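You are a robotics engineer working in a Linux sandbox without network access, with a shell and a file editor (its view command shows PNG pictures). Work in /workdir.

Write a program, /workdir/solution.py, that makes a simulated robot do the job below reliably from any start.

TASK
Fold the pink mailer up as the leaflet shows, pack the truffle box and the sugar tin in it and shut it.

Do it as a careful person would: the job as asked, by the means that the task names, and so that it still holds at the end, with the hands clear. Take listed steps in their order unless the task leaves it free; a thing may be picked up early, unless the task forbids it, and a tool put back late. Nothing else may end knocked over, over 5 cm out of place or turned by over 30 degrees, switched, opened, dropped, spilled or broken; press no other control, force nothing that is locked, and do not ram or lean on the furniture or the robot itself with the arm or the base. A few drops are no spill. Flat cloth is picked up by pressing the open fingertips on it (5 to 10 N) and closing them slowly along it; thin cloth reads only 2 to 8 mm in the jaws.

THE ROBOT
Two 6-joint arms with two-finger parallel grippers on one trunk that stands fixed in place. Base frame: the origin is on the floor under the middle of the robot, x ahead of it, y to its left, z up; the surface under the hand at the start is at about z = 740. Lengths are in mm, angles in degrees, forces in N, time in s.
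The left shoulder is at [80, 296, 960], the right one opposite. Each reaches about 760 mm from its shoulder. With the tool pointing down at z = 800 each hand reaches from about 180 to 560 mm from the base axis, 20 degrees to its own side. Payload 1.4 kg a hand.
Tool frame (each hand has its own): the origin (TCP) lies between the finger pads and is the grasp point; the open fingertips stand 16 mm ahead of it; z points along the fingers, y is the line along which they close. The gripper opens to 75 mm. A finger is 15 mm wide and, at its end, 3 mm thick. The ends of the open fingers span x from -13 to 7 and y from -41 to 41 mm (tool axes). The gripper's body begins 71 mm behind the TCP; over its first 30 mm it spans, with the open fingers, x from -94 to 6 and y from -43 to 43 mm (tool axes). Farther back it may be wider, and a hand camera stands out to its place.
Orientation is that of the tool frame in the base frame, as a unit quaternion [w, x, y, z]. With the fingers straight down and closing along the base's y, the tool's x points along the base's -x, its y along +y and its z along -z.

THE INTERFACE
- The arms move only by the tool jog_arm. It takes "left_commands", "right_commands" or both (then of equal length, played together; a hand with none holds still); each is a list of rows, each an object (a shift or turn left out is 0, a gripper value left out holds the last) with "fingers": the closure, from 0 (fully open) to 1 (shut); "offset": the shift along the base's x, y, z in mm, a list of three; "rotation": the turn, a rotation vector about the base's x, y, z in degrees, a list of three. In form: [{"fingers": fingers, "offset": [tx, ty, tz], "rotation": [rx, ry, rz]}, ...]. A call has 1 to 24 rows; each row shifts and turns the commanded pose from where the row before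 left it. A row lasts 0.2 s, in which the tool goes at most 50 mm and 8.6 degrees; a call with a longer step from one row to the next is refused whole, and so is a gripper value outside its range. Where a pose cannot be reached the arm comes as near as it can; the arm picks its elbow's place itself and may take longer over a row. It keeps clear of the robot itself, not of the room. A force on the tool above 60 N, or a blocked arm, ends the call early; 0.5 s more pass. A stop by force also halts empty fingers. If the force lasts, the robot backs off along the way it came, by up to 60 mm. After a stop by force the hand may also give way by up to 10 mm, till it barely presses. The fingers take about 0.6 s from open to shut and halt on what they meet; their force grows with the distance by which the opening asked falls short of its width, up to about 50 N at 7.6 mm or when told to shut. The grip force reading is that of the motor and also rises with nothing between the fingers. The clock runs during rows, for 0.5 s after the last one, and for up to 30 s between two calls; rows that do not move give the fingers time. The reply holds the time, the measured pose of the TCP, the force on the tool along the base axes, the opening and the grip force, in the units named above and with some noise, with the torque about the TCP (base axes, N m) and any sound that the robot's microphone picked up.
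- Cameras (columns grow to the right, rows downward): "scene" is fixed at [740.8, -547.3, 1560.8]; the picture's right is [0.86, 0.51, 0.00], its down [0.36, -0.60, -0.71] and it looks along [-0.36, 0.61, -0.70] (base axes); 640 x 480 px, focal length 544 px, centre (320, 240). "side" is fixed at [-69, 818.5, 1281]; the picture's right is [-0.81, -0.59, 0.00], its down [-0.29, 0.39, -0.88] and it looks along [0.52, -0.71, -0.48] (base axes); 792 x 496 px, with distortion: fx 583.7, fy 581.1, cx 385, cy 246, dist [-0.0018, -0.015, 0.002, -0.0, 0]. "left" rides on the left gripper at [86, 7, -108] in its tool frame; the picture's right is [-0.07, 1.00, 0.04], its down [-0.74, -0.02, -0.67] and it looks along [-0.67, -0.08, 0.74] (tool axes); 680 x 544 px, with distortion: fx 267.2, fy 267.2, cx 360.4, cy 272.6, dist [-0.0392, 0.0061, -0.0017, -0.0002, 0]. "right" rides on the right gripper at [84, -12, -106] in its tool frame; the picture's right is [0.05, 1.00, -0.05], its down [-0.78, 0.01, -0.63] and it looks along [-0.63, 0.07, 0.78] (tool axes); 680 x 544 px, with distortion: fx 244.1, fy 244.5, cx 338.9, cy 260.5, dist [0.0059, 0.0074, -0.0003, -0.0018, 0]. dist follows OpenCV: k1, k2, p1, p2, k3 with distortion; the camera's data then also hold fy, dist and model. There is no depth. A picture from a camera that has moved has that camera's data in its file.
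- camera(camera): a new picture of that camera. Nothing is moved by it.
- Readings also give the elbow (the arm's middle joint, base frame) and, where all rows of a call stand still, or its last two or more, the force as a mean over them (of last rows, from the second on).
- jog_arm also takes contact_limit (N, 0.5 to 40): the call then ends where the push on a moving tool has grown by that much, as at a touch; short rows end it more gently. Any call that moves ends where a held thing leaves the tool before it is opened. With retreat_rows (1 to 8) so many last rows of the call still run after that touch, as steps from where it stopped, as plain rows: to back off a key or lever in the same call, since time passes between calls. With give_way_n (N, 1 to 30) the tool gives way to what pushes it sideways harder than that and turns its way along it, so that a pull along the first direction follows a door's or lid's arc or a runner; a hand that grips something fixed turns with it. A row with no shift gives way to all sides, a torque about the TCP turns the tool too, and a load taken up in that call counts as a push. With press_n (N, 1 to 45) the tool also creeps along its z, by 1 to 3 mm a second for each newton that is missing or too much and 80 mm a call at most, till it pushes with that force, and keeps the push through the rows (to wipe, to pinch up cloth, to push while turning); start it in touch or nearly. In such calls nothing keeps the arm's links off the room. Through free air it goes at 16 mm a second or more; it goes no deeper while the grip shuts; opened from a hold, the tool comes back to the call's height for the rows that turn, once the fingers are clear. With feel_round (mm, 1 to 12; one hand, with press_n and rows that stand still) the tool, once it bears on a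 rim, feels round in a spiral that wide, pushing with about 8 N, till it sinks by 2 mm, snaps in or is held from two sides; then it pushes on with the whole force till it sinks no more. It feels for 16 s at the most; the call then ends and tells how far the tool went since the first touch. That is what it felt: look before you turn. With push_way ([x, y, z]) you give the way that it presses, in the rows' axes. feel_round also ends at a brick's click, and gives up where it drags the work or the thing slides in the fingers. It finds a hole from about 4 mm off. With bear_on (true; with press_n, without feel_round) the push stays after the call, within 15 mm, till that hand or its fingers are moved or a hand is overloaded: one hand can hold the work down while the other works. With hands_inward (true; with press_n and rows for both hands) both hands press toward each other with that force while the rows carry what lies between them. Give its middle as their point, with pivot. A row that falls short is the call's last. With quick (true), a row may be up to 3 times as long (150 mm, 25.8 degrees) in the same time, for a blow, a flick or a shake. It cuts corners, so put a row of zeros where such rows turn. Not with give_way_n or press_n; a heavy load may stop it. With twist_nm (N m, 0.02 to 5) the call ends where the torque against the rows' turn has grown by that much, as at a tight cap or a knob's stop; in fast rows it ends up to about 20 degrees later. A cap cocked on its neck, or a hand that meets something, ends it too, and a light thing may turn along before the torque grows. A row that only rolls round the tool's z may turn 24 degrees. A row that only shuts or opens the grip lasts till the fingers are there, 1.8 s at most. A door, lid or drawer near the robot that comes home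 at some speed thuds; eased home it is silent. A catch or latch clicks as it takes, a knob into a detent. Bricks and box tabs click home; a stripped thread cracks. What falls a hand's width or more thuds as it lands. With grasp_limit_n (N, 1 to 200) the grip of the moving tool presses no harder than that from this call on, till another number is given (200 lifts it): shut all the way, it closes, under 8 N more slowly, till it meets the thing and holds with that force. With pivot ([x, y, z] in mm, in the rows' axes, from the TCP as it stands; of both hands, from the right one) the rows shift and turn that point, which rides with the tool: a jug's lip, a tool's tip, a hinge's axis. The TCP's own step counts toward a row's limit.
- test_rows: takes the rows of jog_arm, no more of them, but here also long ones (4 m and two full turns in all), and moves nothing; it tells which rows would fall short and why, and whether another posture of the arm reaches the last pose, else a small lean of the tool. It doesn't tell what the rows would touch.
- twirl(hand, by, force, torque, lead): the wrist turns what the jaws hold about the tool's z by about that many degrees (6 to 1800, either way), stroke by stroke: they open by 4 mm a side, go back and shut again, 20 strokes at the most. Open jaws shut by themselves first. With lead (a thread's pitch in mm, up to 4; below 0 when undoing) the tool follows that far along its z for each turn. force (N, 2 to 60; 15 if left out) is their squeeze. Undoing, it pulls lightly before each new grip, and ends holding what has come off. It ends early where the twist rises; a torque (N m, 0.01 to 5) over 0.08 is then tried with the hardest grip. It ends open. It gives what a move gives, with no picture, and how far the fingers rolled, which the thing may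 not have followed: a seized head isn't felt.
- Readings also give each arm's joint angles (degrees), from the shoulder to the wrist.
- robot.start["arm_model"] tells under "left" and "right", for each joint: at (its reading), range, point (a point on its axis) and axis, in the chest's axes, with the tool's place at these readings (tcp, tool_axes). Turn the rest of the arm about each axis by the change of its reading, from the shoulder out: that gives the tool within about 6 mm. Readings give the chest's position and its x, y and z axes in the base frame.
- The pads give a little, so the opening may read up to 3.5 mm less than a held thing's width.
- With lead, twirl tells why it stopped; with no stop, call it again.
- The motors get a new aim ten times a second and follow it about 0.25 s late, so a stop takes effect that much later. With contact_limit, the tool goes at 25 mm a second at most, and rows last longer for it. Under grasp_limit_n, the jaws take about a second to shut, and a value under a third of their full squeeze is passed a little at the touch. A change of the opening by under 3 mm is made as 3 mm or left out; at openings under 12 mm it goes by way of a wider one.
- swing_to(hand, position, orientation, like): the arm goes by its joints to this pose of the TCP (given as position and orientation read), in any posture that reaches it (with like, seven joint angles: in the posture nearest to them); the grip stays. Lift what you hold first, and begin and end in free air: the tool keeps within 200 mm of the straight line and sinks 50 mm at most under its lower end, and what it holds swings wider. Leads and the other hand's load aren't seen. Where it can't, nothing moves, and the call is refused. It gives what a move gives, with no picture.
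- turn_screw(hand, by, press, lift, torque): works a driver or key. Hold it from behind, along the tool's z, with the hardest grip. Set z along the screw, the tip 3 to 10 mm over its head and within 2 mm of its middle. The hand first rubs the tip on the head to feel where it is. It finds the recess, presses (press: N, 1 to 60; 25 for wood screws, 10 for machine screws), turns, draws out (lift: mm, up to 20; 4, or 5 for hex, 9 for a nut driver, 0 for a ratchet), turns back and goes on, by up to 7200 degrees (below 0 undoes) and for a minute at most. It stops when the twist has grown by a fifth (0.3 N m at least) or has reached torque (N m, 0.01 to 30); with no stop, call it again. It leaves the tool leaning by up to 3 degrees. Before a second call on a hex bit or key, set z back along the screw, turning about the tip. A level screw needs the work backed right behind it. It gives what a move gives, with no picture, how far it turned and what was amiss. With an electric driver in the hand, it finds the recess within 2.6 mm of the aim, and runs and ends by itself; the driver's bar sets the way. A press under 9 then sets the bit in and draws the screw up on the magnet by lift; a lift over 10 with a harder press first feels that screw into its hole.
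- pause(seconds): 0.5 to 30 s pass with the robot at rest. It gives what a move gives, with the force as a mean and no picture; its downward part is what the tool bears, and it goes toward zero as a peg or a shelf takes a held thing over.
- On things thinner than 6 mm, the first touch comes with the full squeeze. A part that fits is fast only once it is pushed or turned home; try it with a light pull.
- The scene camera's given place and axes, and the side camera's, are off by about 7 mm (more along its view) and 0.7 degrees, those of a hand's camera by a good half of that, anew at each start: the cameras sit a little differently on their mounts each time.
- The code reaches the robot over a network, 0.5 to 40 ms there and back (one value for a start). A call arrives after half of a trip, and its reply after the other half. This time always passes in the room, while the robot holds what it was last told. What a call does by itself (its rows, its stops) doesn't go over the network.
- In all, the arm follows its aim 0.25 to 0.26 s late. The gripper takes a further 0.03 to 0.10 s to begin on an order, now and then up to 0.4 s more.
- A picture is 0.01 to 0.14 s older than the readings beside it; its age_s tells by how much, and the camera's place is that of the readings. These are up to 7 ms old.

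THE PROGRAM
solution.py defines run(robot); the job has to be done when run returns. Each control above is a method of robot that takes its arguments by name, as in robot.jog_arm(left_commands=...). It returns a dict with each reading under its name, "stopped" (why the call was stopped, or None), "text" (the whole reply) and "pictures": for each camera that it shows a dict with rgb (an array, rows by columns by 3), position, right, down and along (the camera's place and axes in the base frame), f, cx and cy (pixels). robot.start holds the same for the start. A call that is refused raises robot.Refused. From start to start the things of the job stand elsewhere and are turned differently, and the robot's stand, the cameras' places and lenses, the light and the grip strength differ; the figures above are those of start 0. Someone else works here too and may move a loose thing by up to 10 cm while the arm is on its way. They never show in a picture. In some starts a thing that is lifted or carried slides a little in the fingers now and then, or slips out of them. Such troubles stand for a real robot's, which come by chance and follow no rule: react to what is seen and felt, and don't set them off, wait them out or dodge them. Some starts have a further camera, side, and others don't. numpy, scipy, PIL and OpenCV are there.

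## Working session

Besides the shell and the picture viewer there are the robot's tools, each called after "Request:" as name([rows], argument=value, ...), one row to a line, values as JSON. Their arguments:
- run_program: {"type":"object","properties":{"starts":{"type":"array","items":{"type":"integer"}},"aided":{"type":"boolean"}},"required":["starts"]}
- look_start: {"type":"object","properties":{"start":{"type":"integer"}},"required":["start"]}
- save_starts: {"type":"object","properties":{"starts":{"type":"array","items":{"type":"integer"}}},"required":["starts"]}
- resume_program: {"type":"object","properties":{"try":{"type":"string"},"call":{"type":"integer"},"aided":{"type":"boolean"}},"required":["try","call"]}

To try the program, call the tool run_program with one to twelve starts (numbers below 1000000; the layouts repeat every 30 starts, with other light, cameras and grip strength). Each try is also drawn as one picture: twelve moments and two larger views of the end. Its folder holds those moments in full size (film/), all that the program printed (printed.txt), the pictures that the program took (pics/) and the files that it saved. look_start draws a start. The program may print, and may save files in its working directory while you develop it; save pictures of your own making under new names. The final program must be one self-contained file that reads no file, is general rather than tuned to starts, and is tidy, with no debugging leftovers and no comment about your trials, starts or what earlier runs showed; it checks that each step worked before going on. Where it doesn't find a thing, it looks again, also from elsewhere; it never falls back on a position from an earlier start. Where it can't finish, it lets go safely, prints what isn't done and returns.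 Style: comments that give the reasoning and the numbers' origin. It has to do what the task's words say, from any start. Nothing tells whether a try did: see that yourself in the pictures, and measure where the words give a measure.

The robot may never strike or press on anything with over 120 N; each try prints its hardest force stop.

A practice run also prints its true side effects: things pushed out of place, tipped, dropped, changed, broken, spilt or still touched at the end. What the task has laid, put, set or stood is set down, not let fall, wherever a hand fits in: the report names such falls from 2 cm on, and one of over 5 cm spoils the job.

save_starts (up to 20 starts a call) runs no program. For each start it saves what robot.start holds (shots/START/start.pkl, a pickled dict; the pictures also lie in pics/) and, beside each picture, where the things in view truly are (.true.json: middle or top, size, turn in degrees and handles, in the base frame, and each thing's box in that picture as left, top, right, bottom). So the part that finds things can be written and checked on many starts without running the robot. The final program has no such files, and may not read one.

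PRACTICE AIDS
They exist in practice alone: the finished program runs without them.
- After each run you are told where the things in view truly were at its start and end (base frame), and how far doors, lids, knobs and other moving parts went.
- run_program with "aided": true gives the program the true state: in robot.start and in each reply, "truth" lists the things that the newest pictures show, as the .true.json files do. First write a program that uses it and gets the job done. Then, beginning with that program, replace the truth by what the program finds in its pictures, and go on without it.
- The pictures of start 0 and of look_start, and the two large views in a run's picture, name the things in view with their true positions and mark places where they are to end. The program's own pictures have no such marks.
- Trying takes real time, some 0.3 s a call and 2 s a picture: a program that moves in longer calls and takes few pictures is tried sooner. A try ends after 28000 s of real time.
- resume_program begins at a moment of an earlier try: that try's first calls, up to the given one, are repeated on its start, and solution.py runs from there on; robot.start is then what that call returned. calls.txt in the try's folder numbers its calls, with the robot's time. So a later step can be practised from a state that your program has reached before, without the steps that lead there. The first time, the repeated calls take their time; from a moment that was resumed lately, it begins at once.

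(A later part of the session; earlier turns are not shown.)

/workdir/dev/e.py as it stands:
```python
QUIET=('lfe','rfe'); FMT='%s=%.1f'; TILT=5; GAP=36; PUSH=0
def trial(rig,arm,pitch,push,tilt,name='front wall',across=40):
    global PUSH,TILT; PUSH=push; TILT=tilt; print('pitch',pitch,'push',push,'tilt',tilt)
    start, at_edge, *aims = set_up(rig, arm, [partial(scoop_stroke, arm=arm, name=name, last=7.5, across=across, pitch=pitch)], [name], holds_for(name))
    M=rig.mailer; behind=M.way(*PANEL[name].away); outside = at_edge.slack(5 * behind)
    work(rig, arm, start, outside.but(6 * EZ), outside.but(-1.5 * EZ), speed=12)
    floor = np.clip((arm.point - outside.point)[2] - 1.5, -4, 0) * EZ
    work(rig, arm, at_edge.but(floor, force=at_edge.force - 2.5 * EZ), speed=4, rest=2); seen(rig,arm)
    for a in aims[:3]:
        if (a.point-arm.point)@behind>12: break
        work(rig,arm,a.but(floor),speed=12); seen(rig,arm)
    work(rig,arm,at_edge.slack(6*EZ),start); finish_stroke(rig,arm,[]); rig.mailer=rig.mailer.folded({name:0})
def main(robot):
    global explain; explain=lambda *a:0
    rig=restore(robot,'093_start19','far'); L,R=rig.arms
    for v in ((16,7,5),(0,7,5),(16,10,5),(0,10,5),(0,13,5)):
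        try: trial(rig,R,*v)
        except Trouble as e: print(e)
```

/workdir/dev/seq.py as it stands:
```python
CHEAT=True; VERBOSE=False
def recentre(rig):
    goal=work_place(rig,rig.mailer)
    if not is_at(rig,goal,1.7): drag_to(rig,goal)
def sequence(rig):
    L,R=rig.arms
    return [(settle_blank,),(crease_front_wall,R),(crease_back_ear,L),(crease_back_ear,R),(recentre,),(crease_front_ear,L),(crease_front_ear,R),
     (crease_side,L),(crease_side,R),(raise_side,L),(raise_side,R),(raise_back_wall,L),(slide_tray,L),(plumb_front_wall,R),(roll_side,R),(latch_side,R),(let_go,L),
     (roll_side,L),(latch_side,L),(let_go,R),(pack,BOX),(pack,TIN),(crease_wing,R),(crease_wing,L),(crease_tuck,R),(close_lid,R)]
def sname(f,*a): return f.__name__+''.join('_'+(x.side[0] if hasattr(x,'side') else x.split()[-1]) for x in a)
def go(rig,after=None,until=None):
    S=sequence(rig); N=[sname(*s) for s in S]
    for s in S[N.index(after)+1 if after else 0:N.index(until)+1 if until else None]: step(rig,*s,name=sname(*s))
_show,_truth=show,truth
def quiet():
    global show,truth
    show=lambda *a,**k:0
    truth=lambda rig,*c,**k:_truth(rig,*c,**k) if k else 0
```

```bash
cd /workdir; wc -l src/*.py dev/harness.py dev/seq.py dev/e.py; cat dev/mk.sh; cat dev/ed.py
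```

```text
   156 src/a_geometry.py
   129 src/b_mailer.py
   187 src/c_vision.py
    84 src/d_calibration.py
   312 src/e_motion.py
   129 src/f_table.py
   106 src/g_survey.py
   134 src/h_strokes.py
   318 src/i_flaps.py
   198 src/j1_goods.py
   175 src/j2_place.py
    90 src/k_lid.py
   145 dev/harness.py
    18 dev/seq.py
    18 dev/e.py
  2199 total
#!/bin/bash
cd /workdir; cat src/*.py dev/harness.py dev/seq.py dev/e.py > solution.py; python -m py_compile solution.py
def sub(f,*pairs):
    import glob
    f=glob.glob('/workdir/src/%s*'%f)[0] if '/' not in f else f; s=open(f).read()
    for a,b in zip(pairs[::2],pairs[1::2]):
        if isinstance(a,tuple):
            i=s.index(a[0]); j=s.index(a[1],i) if a[1] else len(s); s=s[:i]+b+s[j:]
        else:
            assert s.count(a)==1,(s.count(a),a); s=s.replace(a,b)
    open(f,'w').write(s)
```

```bash
cd /workdir; cat src/a_geometry.py src/b_mailer.py
```

```text
"""Fold the pink mailer, pack the truffle box and the sugar tin, and shut it."""
import itertools
import math
import re
from functools import partial

import cv2
import numpy as np
from scipy.ndimage import map_coordinates
from scipy.optimize import least_squares
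from scipy.spatial.distance import cdist
from scipy.spatial.transform import Rotation

# ------------------------------------------------------------------------------------------------
# Geometry.  Millimetres, degrees and newtons throughout; a pose is a 4 x 4 matrix.
# ------------------------------------------------------------------------------------------------


class Trouble(Exception):
    """A step did not work out.  The text says what was seen or felt."""


def vec(*values):
    return np.array(values, float)


EX, EY, EZ = np.eye(3)
norm = np.linalg.norm


def unit(v):
    return np.asarray(v, float) / norm(v)


def sin(angle):
    return math.sin(math.radians(angle))


def cos(angle):
    return math.cos(math.radians(angle))


def wrap(angle):
    return (angle + 180) % 360 - 180


def heading(v):
    return math.degrees(math.atan2(v[1], v[0]))


def rot_x(a):
    return vec([1, 0, 0], [0, cos(a), -sin(a)], [0, sin(a), cos(a)])


def rot_y(a):
    return vec([cos(a), 0, sin(a)], [0, 1, 0], [-sin(a), 0, cos(a)])


def rot_z(a):
    return vec([cos(a), -sin(a), 0], [sin(a), cos(a), 0], [0, 0, 1])


def rot(rotvec):
    return cv2.Rodrigues(np.radians(np.asarray(rotvec, float)))[0]


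def rotvec_of(axes):
    return Rotation.from_matrix(axes).as_rotvec(degrees=True)


def pose_of(axes, origin):
    pose = np.eye(4)
    pose[:3, :3], pose[:3, 3] = axes, origin
    return pose


def inverse(pose):
    return pose_of(pose[:3, :3].T, -pose[:3, :3].T @ pose[:3, 3])


def place(pose, points):
    return np.asarray(points, float) @ pose[:3, :3].T + pose[:3, 3]


def motion(change, about):
    """The rigid motion that turns by change[3:] about a point and shifts by change[:3]."""
    turn = rot(change[3:])
    return pose_of(turn, about - turn @ about + change[:3])


def change_between(first, second):
    return np.r_[second[:3, 3] - first[:3, 3], rotvec_of(second[:3, :3] @ first[:3, :3].T)]


def steps(first, last, size):
    """Evenly spaced values from first to last, at most `size` apart."""
    return np.linspace(first, last, int(math.ceil(np.abs(np.subtract(last, first)).max() / size)) + 1)


# ------------------------------------------------------------------------------------------------
# The arm's chain.  Link lengths and ranges are those of robot.start["arm_model"], written with one
# sign convention for both arms; the ranges are 2 degrees short of the stops.
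# ------------------------------------------------------------------------------------------------

SIDES = {"left": -1, "right": 1}
JOINT_LOW = vec(-148, -88, 2, -88, -88, -118)
JOINT_HIGH = vec(148, 118, 175, 88, 88, 118)
UPPER_ARM, FOREARM, WRIST_LINK = 264.0, vec(245, 0, 60), 74.0
TCP_FROM_WRIST = vec(166.3, 0, -44)
TOOL_IN_FLANGE = vec([0, 0, 1], [0, 1, 0], [-1, 0, 0])


def arm_root(side):
    return vec(60, -300 * SIDES[side], 960)


def link_poses(side, q):
    """Poses of upper arm, forearm, wrist link, flange and tool."""
    axes = rot_z(q[0])
    upper = pose_of(axes @ rot_y(q[1]), arm_root(side) + 20 * axes[:, 0])
    fore = upper @ pose_of(rot_y(q[2] - 90), UPPER_ARM * EZ)
    wrist = fore @ pose_of(rot_y(q[3]), FOREARM)
    flange = wrist @ pose_of(rot_z(q[4]) @ rot_x(q[5]), WRIST_LINK * EX)
    return upper, fore, wrist, flange, flange @ pose_of(TOOL_IN_FLANGE, TCP_FROM_WRIST)


def tool_pose(side, q):
    return link_poses(side, q)[-1]


def solve_joints(side, pose):
    """Joint angles for a tool pose, and the room left to the nearest limit (below 0: out of reach)."""
    flange = pose[:3, :3] @ TOOL_IN_FLANGE.T
    wrist = pose[:3, 3] - flange @ TCP_FROM_WRIST - arm_root(side)
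    swing = heading(wrist)
    local = rot_z(-swing) @ flange
    pitch = math.atan2(-local[2, 0], local[0, 0])
    out = math.hypot(wrist[0], wrist[1]) - 20 - WRIST_LINK * math.cos(pitch)
    up = wrist[2] + WRIST_LINK * math.sin(pitch)
    fore, span = math.hypot(FOREARM[0], FOREARM[2]), math.hypot(out, up)
    bend = math.acos(max(-1, min(1, (span ** 2 - UPPER_ARM ** 2 - fore ** 2) / (2 * UPPER_ARM * fore))))
    shoulder = math.atan2(out, up) - math.atan2(fore * math.sin(bend), UPPER_ARM + fore * math.cos(bend))
    elbow = bend + math.atan2(FOREARM[2], FOREARM[0])
    q = np.degrees([math.radians(swing), shoulder, elbow, pitch - shoulder - elbow + math.pi / 2,
                    math.asin(max(-1, min(1, local[1, 0]))), math.atan2(-local[1, 2], local[1, 1])])
    return q, min((q - JOINT_LOW).min(), (JOINT_HIGH - q).min(), (UPPER_ARM + fore - span) / 2)


def levers(side, q, at):
    """Torque on each joint (N m) for 1 N along each base axis at a point of the tool: 6 x 3."""
    upper, fore, wrist, flange, tool = link_poses(side, q)
    axes = vec(EZ, upper[:3, 1], upper[:3, 1], upper[:3, 1], wrist[:3, 2], flange[:3, 0])
    pivots = vec(arm_root(side), upper[:3, 3], fore[:3, 3], wrist[:3, 3], flange[:3, 3], flange[:3, 3])
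    return np.cross(axes, place(tool, at) - pivots) / 1000


# ------------------------------------------------------------------------------------------------
# The mailer.  Its frame lies in the middle of the base panel, half way through the card: x to the
# right, y toward the lid.  The outline is measured from pictures of the flat blank.
# ------------------------------------------------------------------------------------------------

HALF_CARD = 1.5
WALL_Y, LID_Y, TUCK_Y, TUCK_END = 59.0, 126.2, 240.8, 301.0
EAR_X, EAR_END, WING_X, WING_END = 90.0, 146.0, 82.0, 141.0
WALL_HEIGHT, ROLLED_WALL = 68.5, 9.4
OUTER_X, TOP_X, INNER_X, INNER_END = 93.3, 160.2, 167.1, 233.0


class Panel:
    """A convex piece of the blank, in the flat blank's coordinates.  Its first side is its crease;
    `sides` marks each side as a cut edge (c), a fold (f) or of no use to the cameras (-)."""

    def __init__(self, name, parent, corners, sides, mirror=(1, 1)):
        self.name, self.parent, self.sides = name, parent, sides
        self.corners = np.c_[vec(*corners) * mirror, np.zeros(len(corners))]
        along = np.roll(self.corners, -1, 0) - self.corners
        outward = np.cross(along, EZ) / norm(along, axis=1)[:, None]
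        self.outward = outward * np.sign(outward[0] @ (self.corners[0] - self.corners.mean(0)))
        self.limits = (self.outward * self.corners).sum(1)
        self.axis, self.away = np.cross(EZ, self.outward[0]), -self.outward[0]
        self.length, self.crease_length = np.ptp(self.corners @ self.away), norm(along[0])

    def spot(self, radius, across):
        """The point of the outer face that lies `radius` from the crease, at `across` along it."""
        return self.away * (self.corners[0] @ self.away + radius) + np.abs(self.axis) * across - HALF_CARD * EZ

    def beyond(self, points):
        """How far points of the flat blank lie outside this panel's outline."""
        return (points @ self.outward.T - self.limits).max(-1)


def cut_panels():
    def strip(half_width, near, far):
        return [(-half_width, near), (half_width, near), (half_width, far), (-half_width, far)]

    def side_strip(near, far, near_half, far_half):
        return [(near, -near_half), (near, near_half), (far, far_half), (far, -far_half)]

    ear = [(EAR_X, 124), (EAR_X, 61.5), (143, 61.5), (EAR_END, 66), (EAR_END, 108), (121, 122)]
    wing = [(WING_X, 234), (WING_X, 127), (100, 133), (115, 144), (130, 160.5), (WING_END, 177.5), (WING_END, 213)]
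    tuck = [(-78, TUCK_Y), (78, TUCK_Y), (78, 281), (72, 295), (56, TUCK_END),
            (-56, TUCK_END), (-72, 295), (-78, 281)]
    panels = [Panel("base", None, strip(OUTER_X, -WALL_Y, WALL_Y), "ffff"),
              Panel("front wall", "base", strip(EAR_X, -WALL_Y, -125.5), "ffcf"),
              Panel("back wall", "base", strip(EAR_X, WALL_Y, LID_Y), "ffff"),
              Panel("lid", "back wall", strip(WING_X, LID_Y, TUCK_Y), "ffff"),
              Panel("tuck flap", "lid", tuck, "fc--c--c")]
    for side, sign in SIDES.items():
        panels += [
            Panel(f"{side} front ear", "front wall", ear, "fc-ccc", (sign, -1)),
            Panel(f"{side} back ear", "back wall", ear, "fc-ccc", (sign, 1)),
            Panel(f"{side} outer wall", "base", side_strip(OUTER_X, TOP_X, 60.4, 60.4), "fcfc", (sign, 1)),
            Panel(f"{side} wall top", f"{side} outer wall", side_strip(TOP_X, INNER_X, 58, 56), "f-f-", (sign, 1)),
            Panel(f"{side} inner wall", f"{side} wall top", side_strip(INNER_X, INNER_END, 56, 53), "fccc", (sign, 1)),
            Panel(f"{side} lid wing", "lid", wing, "fcccccc", (sign, 1))]
    return panels


PANELS = cut_panels()
PANEL = {panel.name: panel for panel in PANELS}
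INDEX = {panel.name: i for i, panel in enumerate(PANELS)}
# Each panel's own plane, and those through its sides (repeated up to eight).
PLANES = np.array([[(0, 0, 1, 0), *np.resize(np.c_[panel.outward, -panel.limits], (8, 4))] for panel in PANELS])


def hangs_on(name, crease):
    return name is not None and (name == crease or hangs_on(PANEL[name].parent, crease))


class Mailer:
    """Where the mailer is and how far each crease is folded."""

    def __init__(self, pose, angles=None):
        self.pose = pose
        self.angles = {panel.name: 0.0 for panel in PANELS[1:]} | (angles or {})
        self.frames = [pose]
        for panel in PANELS[1:]:
            fold = motion(np.r_[0, 0, 0, panel.axis * self.angles[panel.name]], panel.corners[0])
            self.frames.append(self.frames[INDEX[panel.parent]] @ fold)
        self.planes = PLANES @ np.linalg.inv(self.frames)
        self.axes, self.middle = pose[:3, :3], pose[:3, 3]

    def folded(self, angles):
        return Mailer(self.pose, self.angles | angles)

    def moved(self, pose):
        return Mailer(pose, self.angles)

    def frame(self, name):
        """Takes a point of the flat blank to where it is now on that panel."""
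        return self.frames[INDEX[name]]

    def point(self, x, y, z, on="base"):
        return place(self.frame(on), (x, y, z))

    def way(self, x, y, z, on="base"):
        return self.frame(on)[:3, :3] @ vec(x, y, z)

    def angle_to(self, name, point):
        """The angle at which a flap would reach this point."""
        panel = PANEL[name]
        offset = place(inverse(self.frame(panel.parent)), point) - panel.corners[0]
        return heading((offset @ panel.away, offset[2]))

    def lying(self):
        """The panels that lie flat on the table."""
        return [panel.name for panel, frame in zip(PANELS, self.frames) if frame[2, 2] > cos(3)]

    def first_hit(self, eye, rays):
        """For rays from one point: the panel that each meets first (-1: none) and at what multiple of it."""
        nearest, which = np.full(len(rays), np.inf), np.full(len(rays), -1)
        for i, (panel, frame) in enumerate(zip(PANELS, self.frames)):
            start, way = (eye - frame[:3, 3]) @ frame[:3, :3], rays @ frame[:3, :3]
            reach = (math.copysign(HALF_CARD, start[2]) - start[2]) / (way[:, 2] + 1e-12)
            hit = (reach > 0) & (reach < nearest) & (panel.beyond(start + way * reach[:, None]) < 0.3)
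            nearest[hit], which[hit] = reach[hit], i
        return which, nearest

    def distance(self, points, skip=()):
        """Distance from each point to the card, leaving out the named panels."""
        keep = [i for i, panel in enumerate(PANELS) if panel.name not in skip]
        offsets = self.planes[keep] @ np.c_[points, np.ones(len(points))].T
        return np.hypot(offsets[:, 1:].max(1, initial=0), offsets[:, 0]).min(0, initial=1e4) - HALF_CARD
```

```bash
cd /workdir; cat src/c_vision.py src/d_calibration.py
```

```text
# ------------------------------------------------------------------------------------------------
# Seeing the mailer.
# ------------------------------------------------------------------------------------------------


def disc(radius):
    return cv2.getStructuringElement(cv2.MORPH_ELLIPSE, (2 * radius + 1,) * 2)


def sample(image, pixels, outside=np.nan):
    return map_coordinates(image, [pixels[..., 1], pixels[..., 0]], np.float32, order=1, cval=outside)


class View:
    """A picture with its camera.  `pose` may be off by about `doubt`, turning about `anchor`."""

    def __init__(self, picture):
        axes = rot(rotvec_of(np.c_[picture["right"], picture["down"], picture["along"]]))
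        self.pose = pose_of(axes, picture["position"])
        self.anchor, self.doubt = self.pose[:3, 3], vec(7, 7, 7, 0.7, 0.7, 0.7)
        self.focal = vec(picture["f"], picture.get("fy") or picture["f"])
        self.centre = vec(picture["cx"], picture["cy"])
        self.distortion = np.zeros(5) if picture.get("dist") is None else vec(*picture["dist"])

        # Every camera has its own colour cast.  Table, walls and floor are grey, and the least red of
        # what is bright, so they give the white balance.
        rgb = cv2.GaussianBlur(np.asarray(picture["rgb"], np.float32), (0, 0), 0.6) + 1
        bright = rgb[rgb[..., 1] > 0.6 * np.percentile(rgb[..., 1], 90)]
        ratio = bright[:, 0] / bright[:, 1]
        self.rgb = rgb / np.median(bright[ratio < np.percentile(ratio, 10) * 1.08], 0)
        red, green, blue = np.moveaxis(self.rgb, -1, 0)
        self.redness = red - green
        self.pink = np.clip(self.redness / (red + 0.2) * 10 - 0.4, 0, 1) * (blue > 0.88 * green)
        dark = ((red < 0.55) & (self.pink < 0.5)).astype(np.uint8)
        self.hidden = cv2.dilate(cv2.morphologyEx(dark, cv2.MORPH_OPEN, disc(5)), disc(3))

    @property
    def eye(self):
        return self.pose[:3, 3]

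    def pixels(self, points):
        local = (points - self.eye) @ self.pose[:3, :3]
        depth = np.maximum(local[..., 2], 0.45 * norm(local, axis=-1))
        x, y = local[..., 0] / depth, local[..., 1] / depth
        k1, k2, p1, p2, k3 = self.distortion
        r2 = x * x + y * y
        gain = 1 + r2 * (k1 + r2 * (k2 + r2 * k3))
        flat = np.stack([x * gain + 2 * p1 * x * y + p2 * (r2 + 2 * x * x),
                         y * gain + 2 * p2 * x * y + p1 * (r2 + 2 * y * y)], -1)
        return np.where((depth == local[..., 2])[..., None], self.centre + self.focal * flat, -1000)

    def rays(self, pixels):
        lens = vec([self.focal[0], 0, self.centre[0]], [0, self.focal[1], self.centre[1]], EZ)
        flat = cv2.undistortPoints(np.asarray(pixels, float).reshape(-1, 1, 2), lens, self.distortion)[:, 0]
        return np.c_[flat, np.ones(len(flat))] @ self.pose[:3, :3].T

    def on_level(self, pixels, height):
        rays = self.rays(pixels)
        return self.eye + rays * ((height - self.eye[2]) / np.minimum(rays[:, 2:], -1e-3))

    def shows(self, points):
        return sample(self.hidden, self.pixels(points), 1) < 0.5


MAP_CELL = 4.0
MAP_CORNER = vec(0, -700)
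MAP_SHAPE = (250, 350)


def map_points(height):
    """The cells of a map of the table, as points at this height."""
    cells = np.moveaxis(np.indices(MAP_SHAPE), 0, -1) * MAP_CELL + MAP_CORNER
    return np.dstack([cells, np.full(MAP_SHAPE, height)])


def search_blank(views, height, yaws=range(-180, 180, 3)):
    """Matches the flat blank's shape against the pink on the table.  Gives its pose and a score up to 1."""
    points = map_points(height)
    votes = sum(np.nan_to_num(2 * sample(v.pink, v.pixels(points)) - 1) * v.shows(points) for v in views)
    radius = int(330 / MAP_CELL)
    votes = np.pad(np.clip(votes, -1, 1).astype(np.float32), radius)
    cells = (np.indices((2 * radius + 1,) * 2) - radius) * MAP_CELL
    flat = np.dstack([*cells, 0 * cells[0]])
    inside = (np.min([panel.beyond(flat) for panel in PANELS], 0) < 1).astype(np.float32)
    shape = 2 * inside - cv2.dilate(inside, disc(7))
    best = (-1, None)
    for yaw in yaws:
        turned = cv2.warpAffine(shape, cv2.getRotationMatrix2D((radius, radius), float(yaw), 1), shape.shape)
        _, score, _, (column, row) = cv2.minMaxLoc(cv2.matchTemplate(votes, turned, cv2.TM_CCORR))
        if score > best[0]:
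            best = score, pose_of(rot_z(yaw), [*(MAP_CORNER + vec(row, column) * MAP_CELL), height])
    return best[1], best[0] / np.abs(shape).sum()


def outline_samples():
    """Points every 4 mm along the panels' sides: panel number, place, outward normal, is it a cut."""
    rows = []
    for i, panel in enumerate(PANELS):
        for kind, start, end, outward in zip(panel.sides, panel.corners, np.roll(panel.corners, -1, 0), panel.outward):
            for point in steps(start, end, 4)[1:-1] if kind != "-" else ():
                in_notch = point[1] < -120 and abs(point[0]) < 14
                at_tab = abs(point[0]) == INNER_END and 15 < abs(point[1]) < 46
                if not in_notch and not at_tab:
                    rows.append((i, point, outward, kind == "c"))
    return [np.array(column) for column in zip(*rows)]


OUTLINE = outline_samples()


def expected_edges(view, mailer, only=None):
    """Where pink should end in this view: against the room, or at a cut face, which is not pink.
    Gives panel numbers, points, pixels and the outward normals in the picture."""
    number, flat, outward, is_cut = (column if only is None else column[only] for column in OUTLINE)
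    frames = np.array(mailer.frames)[number]
    points = np.einsum("nij,nj->ni", frames[:, :3, :3], flat) + frames[:, :3, 3]
    outward = np.einsum("nij,nj->ni", frames[:, :3, :3], outward)
    distance = norm(view.eye - points, axis=1)
    to_eye = (view.eye - points) / distance[:, None]
    facing = (frames[:, :3, 2] * to_eye).sum(1)
    points = points + frames[:, :3, 2] * (HALF_CARD * np.sign(facing))[:, None]
    sideways = np.cross(np.cross(frames[:, :3, 2], outward), to_eye)
    sideways *= (np.sign((sideways * outward).sum(1)) / (norm(sideways, axis=1) + 1e-9))[:, None]
    probes = np.r_[points - 2 * outward, points + 4 * sideways]
    within, behind = np.split(mailer.first_hit(view.eye, probes - view.eye)[0], 2)
    cut_pixels = 2 * HALF_CARD * (outward * to_eye).sum(1) * view.focal[0] / distance
    keep = (within == number) & (np.abs(facing) > 0.1) & view.shows(points)
    keep &= (behind < 0) | is_cut & (cut_pixels > 1.2) & (mailer.distance(points + 4 * outward) > 1)
    points, pixels = points[keep], view.pixels(points[keep])
    along = view.pixels(points + np.cross(frames[:, :3, 2], outward)[keep]) - pixels
    normals = along[:, ::-1] * vec(1, -1) / (norm(along, axis=1)[:, None] + 1e-9)
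    normals *= np.sign(((view.pixels(points + sideways[keep]) - pixels) * normals).sum(1))[:, None]
    return number[keep], points, pixels, normals


def edge_offsets(view, pixels, normals, reach):
    """How many pixels along each normal the pink really ends; nan where it does not within reach."""
    offsets = np.arange(-reach.max(initial=0) - 2, reach.max(initial=0) + 2.01, 0.25)
    line = pixels[:, None] + normals[:, None] * offsets[:, None]
    redness, offsets = sample(view.redness, line), offsets[5:-5]
    drop = np.nan_to_num(redness[:, :-10] - redness[:, 10:]) * (sample(view.hidden, line[:, 5:-5], 1) < 0.5)
    drop *= (np.abs(offsets) <= reach[:, None] + 0.5) & (drop > 0.3 * np.nan_to_num(redness[:, :-10]))
    best = (drop * (1 - 0.3 * (offsets / np.maximum(reach[:, None], 8)) ** 2)).argmax(1)
    found = (drop[np.arange(len(best)), best] > 0.04) & (np.abs(offsets[best]) <= reach)
    return np.where(found, offsets[best], np.nan)


def fit_mailer(views, guess, shift, creases=None):
    """Refines the mailer's place on the table (off by about `shift`), the creases named with their
    uncertainties, and the views' poses, until the model's edges lie on those in the pictures.
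    Gives the mailer and the share of its expected edges that were found."""
    creases = creases or {}
    first_view = 3 + len(creases)
    prior = np.r_[shift, shift, shift / 2.5, list(creases.values()), np.concatenate([v.doubt for v in views])]
    carried = np.array([[hangs_on(panel.name, name) for panel in PANELS] for name in creases])
    given = [view.pose for view in views]
    change, mailer = np.zeros(len(prior)), guess
    for trust in (2.5, 1.5, 0.9, 0.5, 0.25, 0.1, 0, 0):
        slopes, misses, reaches = [], [], []
        for k, view in enumerate(views):
            number, points, pixels, normals = expected_edges(view, mailer)
            pull = np.stack([((view.pixels(points + e) - pixels) * normals).sum(1) for e in (EX, EY, EZ)], 1)
            slope = np.zeros((len(points), len(prior)))
            slope[:, :2], slope[:, 2] = pull[:, :2], np.radians(np.cross(points - mailer.middle, pull)[:, 2])
            for j, name in enumerate(creases):
                panel = PANEL[name]
                turning = np.cross(points - mailer.point(*panel.corners[0], on=name), pull)
                slope[:, 3 + j] = np.radians(turning @ mailer.way(*panel.axis, on=name)) * carried[j][number]
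            slope[:, first_view + 6 * k:][:, :6] = -np.c_[pull, np.radians(np.cross(points - view.anchor, pull))]
            reaches.append(np.clip(trust * norm(slope * prior, axis=1), 2.5, 40))
            misses.append(edge_offsets(view, pixels, normals, reaches[-1]))
            slopes.append(slope)
        found = np.isfinite(np.concatenate(misses))
        slope, miss, reach = (np.concatenate(parts)[found] for parts in (slopes, misses, reaches))
        step = np.zeros(len(prior))
        for _ in range(5):
            weight = 0.3 / (1 + ((miss - slope @ step) / (0.3 * reach)) ** 2) / (reach / 2.5)
            step = np.linalg.solve(slope.T * weight @ slope + np.diag(prior ** -2.0),
                                   slope.T @ (weight * miss) - change / prior ** 2)
        change += step
        mailer = Mailer(motion(vec(*change[:2], 0, 0, 0, change[2]), guess.middle) @ guess.pose,
                        guess.angles | {name: guess.angles[name] + change[3 + j] for j, name in enumerate(creases)})
        for k, view in enumerate(views):
            view.pose = motion(change[first_view + 6 * k:][:6], view.anchor) @ given[k]
    return mailer, (np.abs(miss) < 1.5).sum() / (len(found) + 5)


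# ------------------------------------------------------------------------------------------------
# Calibration.  The joints read some degrees off and the cameras sit some millimetres off, anew at
# each start.  The flat blank is a known pattern, so pictures of it from several postures give both.
# ------------------------------------------------------------------------------------------------

HAND_WEIGHT, HAND_CENTRE = 10.0, vec(-35, 0, -110)
TIP_CORNER = vec(6.5, 1.7, 15.7)  # The fingertip's corner that the camera sees; y from the finger's inner face.


class Calibration:
    """Joint offsets, the links' give (degrees per N m) and the mounting errors of camera and arm."""

    USUAL = np.r_[np.zeros(6), 0.05, 0.05, 0.1, 0.8, 0.8, 0.8, np.zeros(12)]
    SPREAD = np.r_[[2.5] * 6, 0.02, 0.04, 0.04, 0.2, 0.2, 0.2, 3, 3, 3, 0.4, 0.4, 0.4, 5, 4, 3, 0.6, 0.6, 0.1]

    def __init__(self, side, values=USUAL):
        self.side, self.values = side, values
        self.offsets, self.give = values[:6], values[6:12]
        self.root = motion(values[18:], arm_root(side))

    def joint_error(self, q, force=(0, 0, 0), at=(0, 0, 0)):
        """True less read joint angles, while the tool point `at` pushes with this force."""
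        torque = levers(self.side, q, HAND_CENTRE) @ (HAND_WEIGHT * EZ) + levers(self.side, q, at) @ force
        return self.offsets - self.give * torque

    def mount(self, nominal):
        return motion(self.values[12:18], nominal[:3, 3]) @ nominal


def tip_corners(gap):
    return vec(TIP_CORNER + gap / 2 * EY, (TIP_CORNER + gap / 2 * EY) * vec(1, -1, 1))


def fingertip_directions(views):
    """Where the two fingertips are seen, in camera axes.  They are what stays dark in all of a hand's pictures."""
    view, zoom, half = views[0], 4, 32
    brightness = np.percentile([v.rgb[..., 0] for v in views], 75, axis=0).astype(np.float32)
    tool = view.pose @ inverse(view.mount)
    found = []
    for corner in tip_corners(view.gap):
        tip, shaft = view.pixels(place(tool, [corner, corner + vec(-5, 2 * np.sign(corner[1]), -15)]))
        patch = cv2.resize(cv2.getRectSubPix(brightness, (2 * half + 1,) * 2, tuple(tip)), None, fx=zoom, fy=zoom)
        labels = cv2.connectedComponents((patch < np.percentile(patch, [2, 70]).mean()).astype(np.uint8))[1]
        finger = np.argwhere(labels == np.bincount(labels[labels > 0]).argmax())[:, ::-1]
        reach = finger @ unit(tip - shaft)
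        found.append(tip + (finger[reach > reach.max() - 2].mean(0) + 0.5) / zoom - 0.5 - half)
    return (view.rays(found) @ view.pose[:3, :3])[:, :2]


def calibrate(views, touches, blank):
    """From hand views fitted to the blank at the pose `blank`: both arms' calibrations, the blank's true
    pose and the median miss at the tool."""
    by_side = {side: [view for view in views if view.side == side] for side in SIDES}
    tips = {side: fingertip_directions(own) for side, own in by_side.items() if len(own) > 3}

    def unpack(x):
        arms = {side: Calibration(side, values) for side, values in zip(SIDES, np.split(x[4:], 2))}
        return arms, motion(vec(*x[:3], 0, 0, x[3]), blank[:3, 3]) @ blank

    def misses(arms, true_blank):
        return np.array([change_between(
            arms[v.side].root @ tool_pose(v.side, v.joints + arms[v.side].joint_error(v.joints)),
            true_blank @ inverse(blank) @ v.pose @ inverse(arms[v.side].mount(v.mount))) for v in views])

    def residuals(x):
        arms, true_blank = unpack(x)
        # What no model explains is the joints' play: about 1 mm and 0.3 degrees at the tool.
        parts = [(misses(arms, true_blank) / vec(1, 1, 1, 0.3, 0.3, 0.3)).ravel()]
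        for side, arm in arms.items():
            parts.append((arm.values - arm.USUAL) / arm.SPREAD)
            if side in tips:
                view = by_side[side][0]
                seen = place(inverse(arm.mount(view.mount)), tip_corners(view.gap))
                parts.append((seen[:, :2] / seen[:, 2:] - tips[side]).ravel() * view.focal[0])
        for view in touches:
            tool = inverse(blank) @ view.pose @ inverse(arms[view.side].mount(view.mount))
            parts.append((place(tool, TIP_CORNER * vec(1, 0, 1))[2:] - HALF_CARD) / 0.25)
        return np.concatenate(parts)

    arms, true_blank = unpack(least_squares(residuals, np.r_[np.zeros(4), Calibration.USUAL, Calibration.USUAL],
                                            loss="soft_l1", f_scale=2, max_nfev=12).x)
    return arms, true_blank, np.median(norm(misses(arms, true_blank)[:, :3], axis=1))
```

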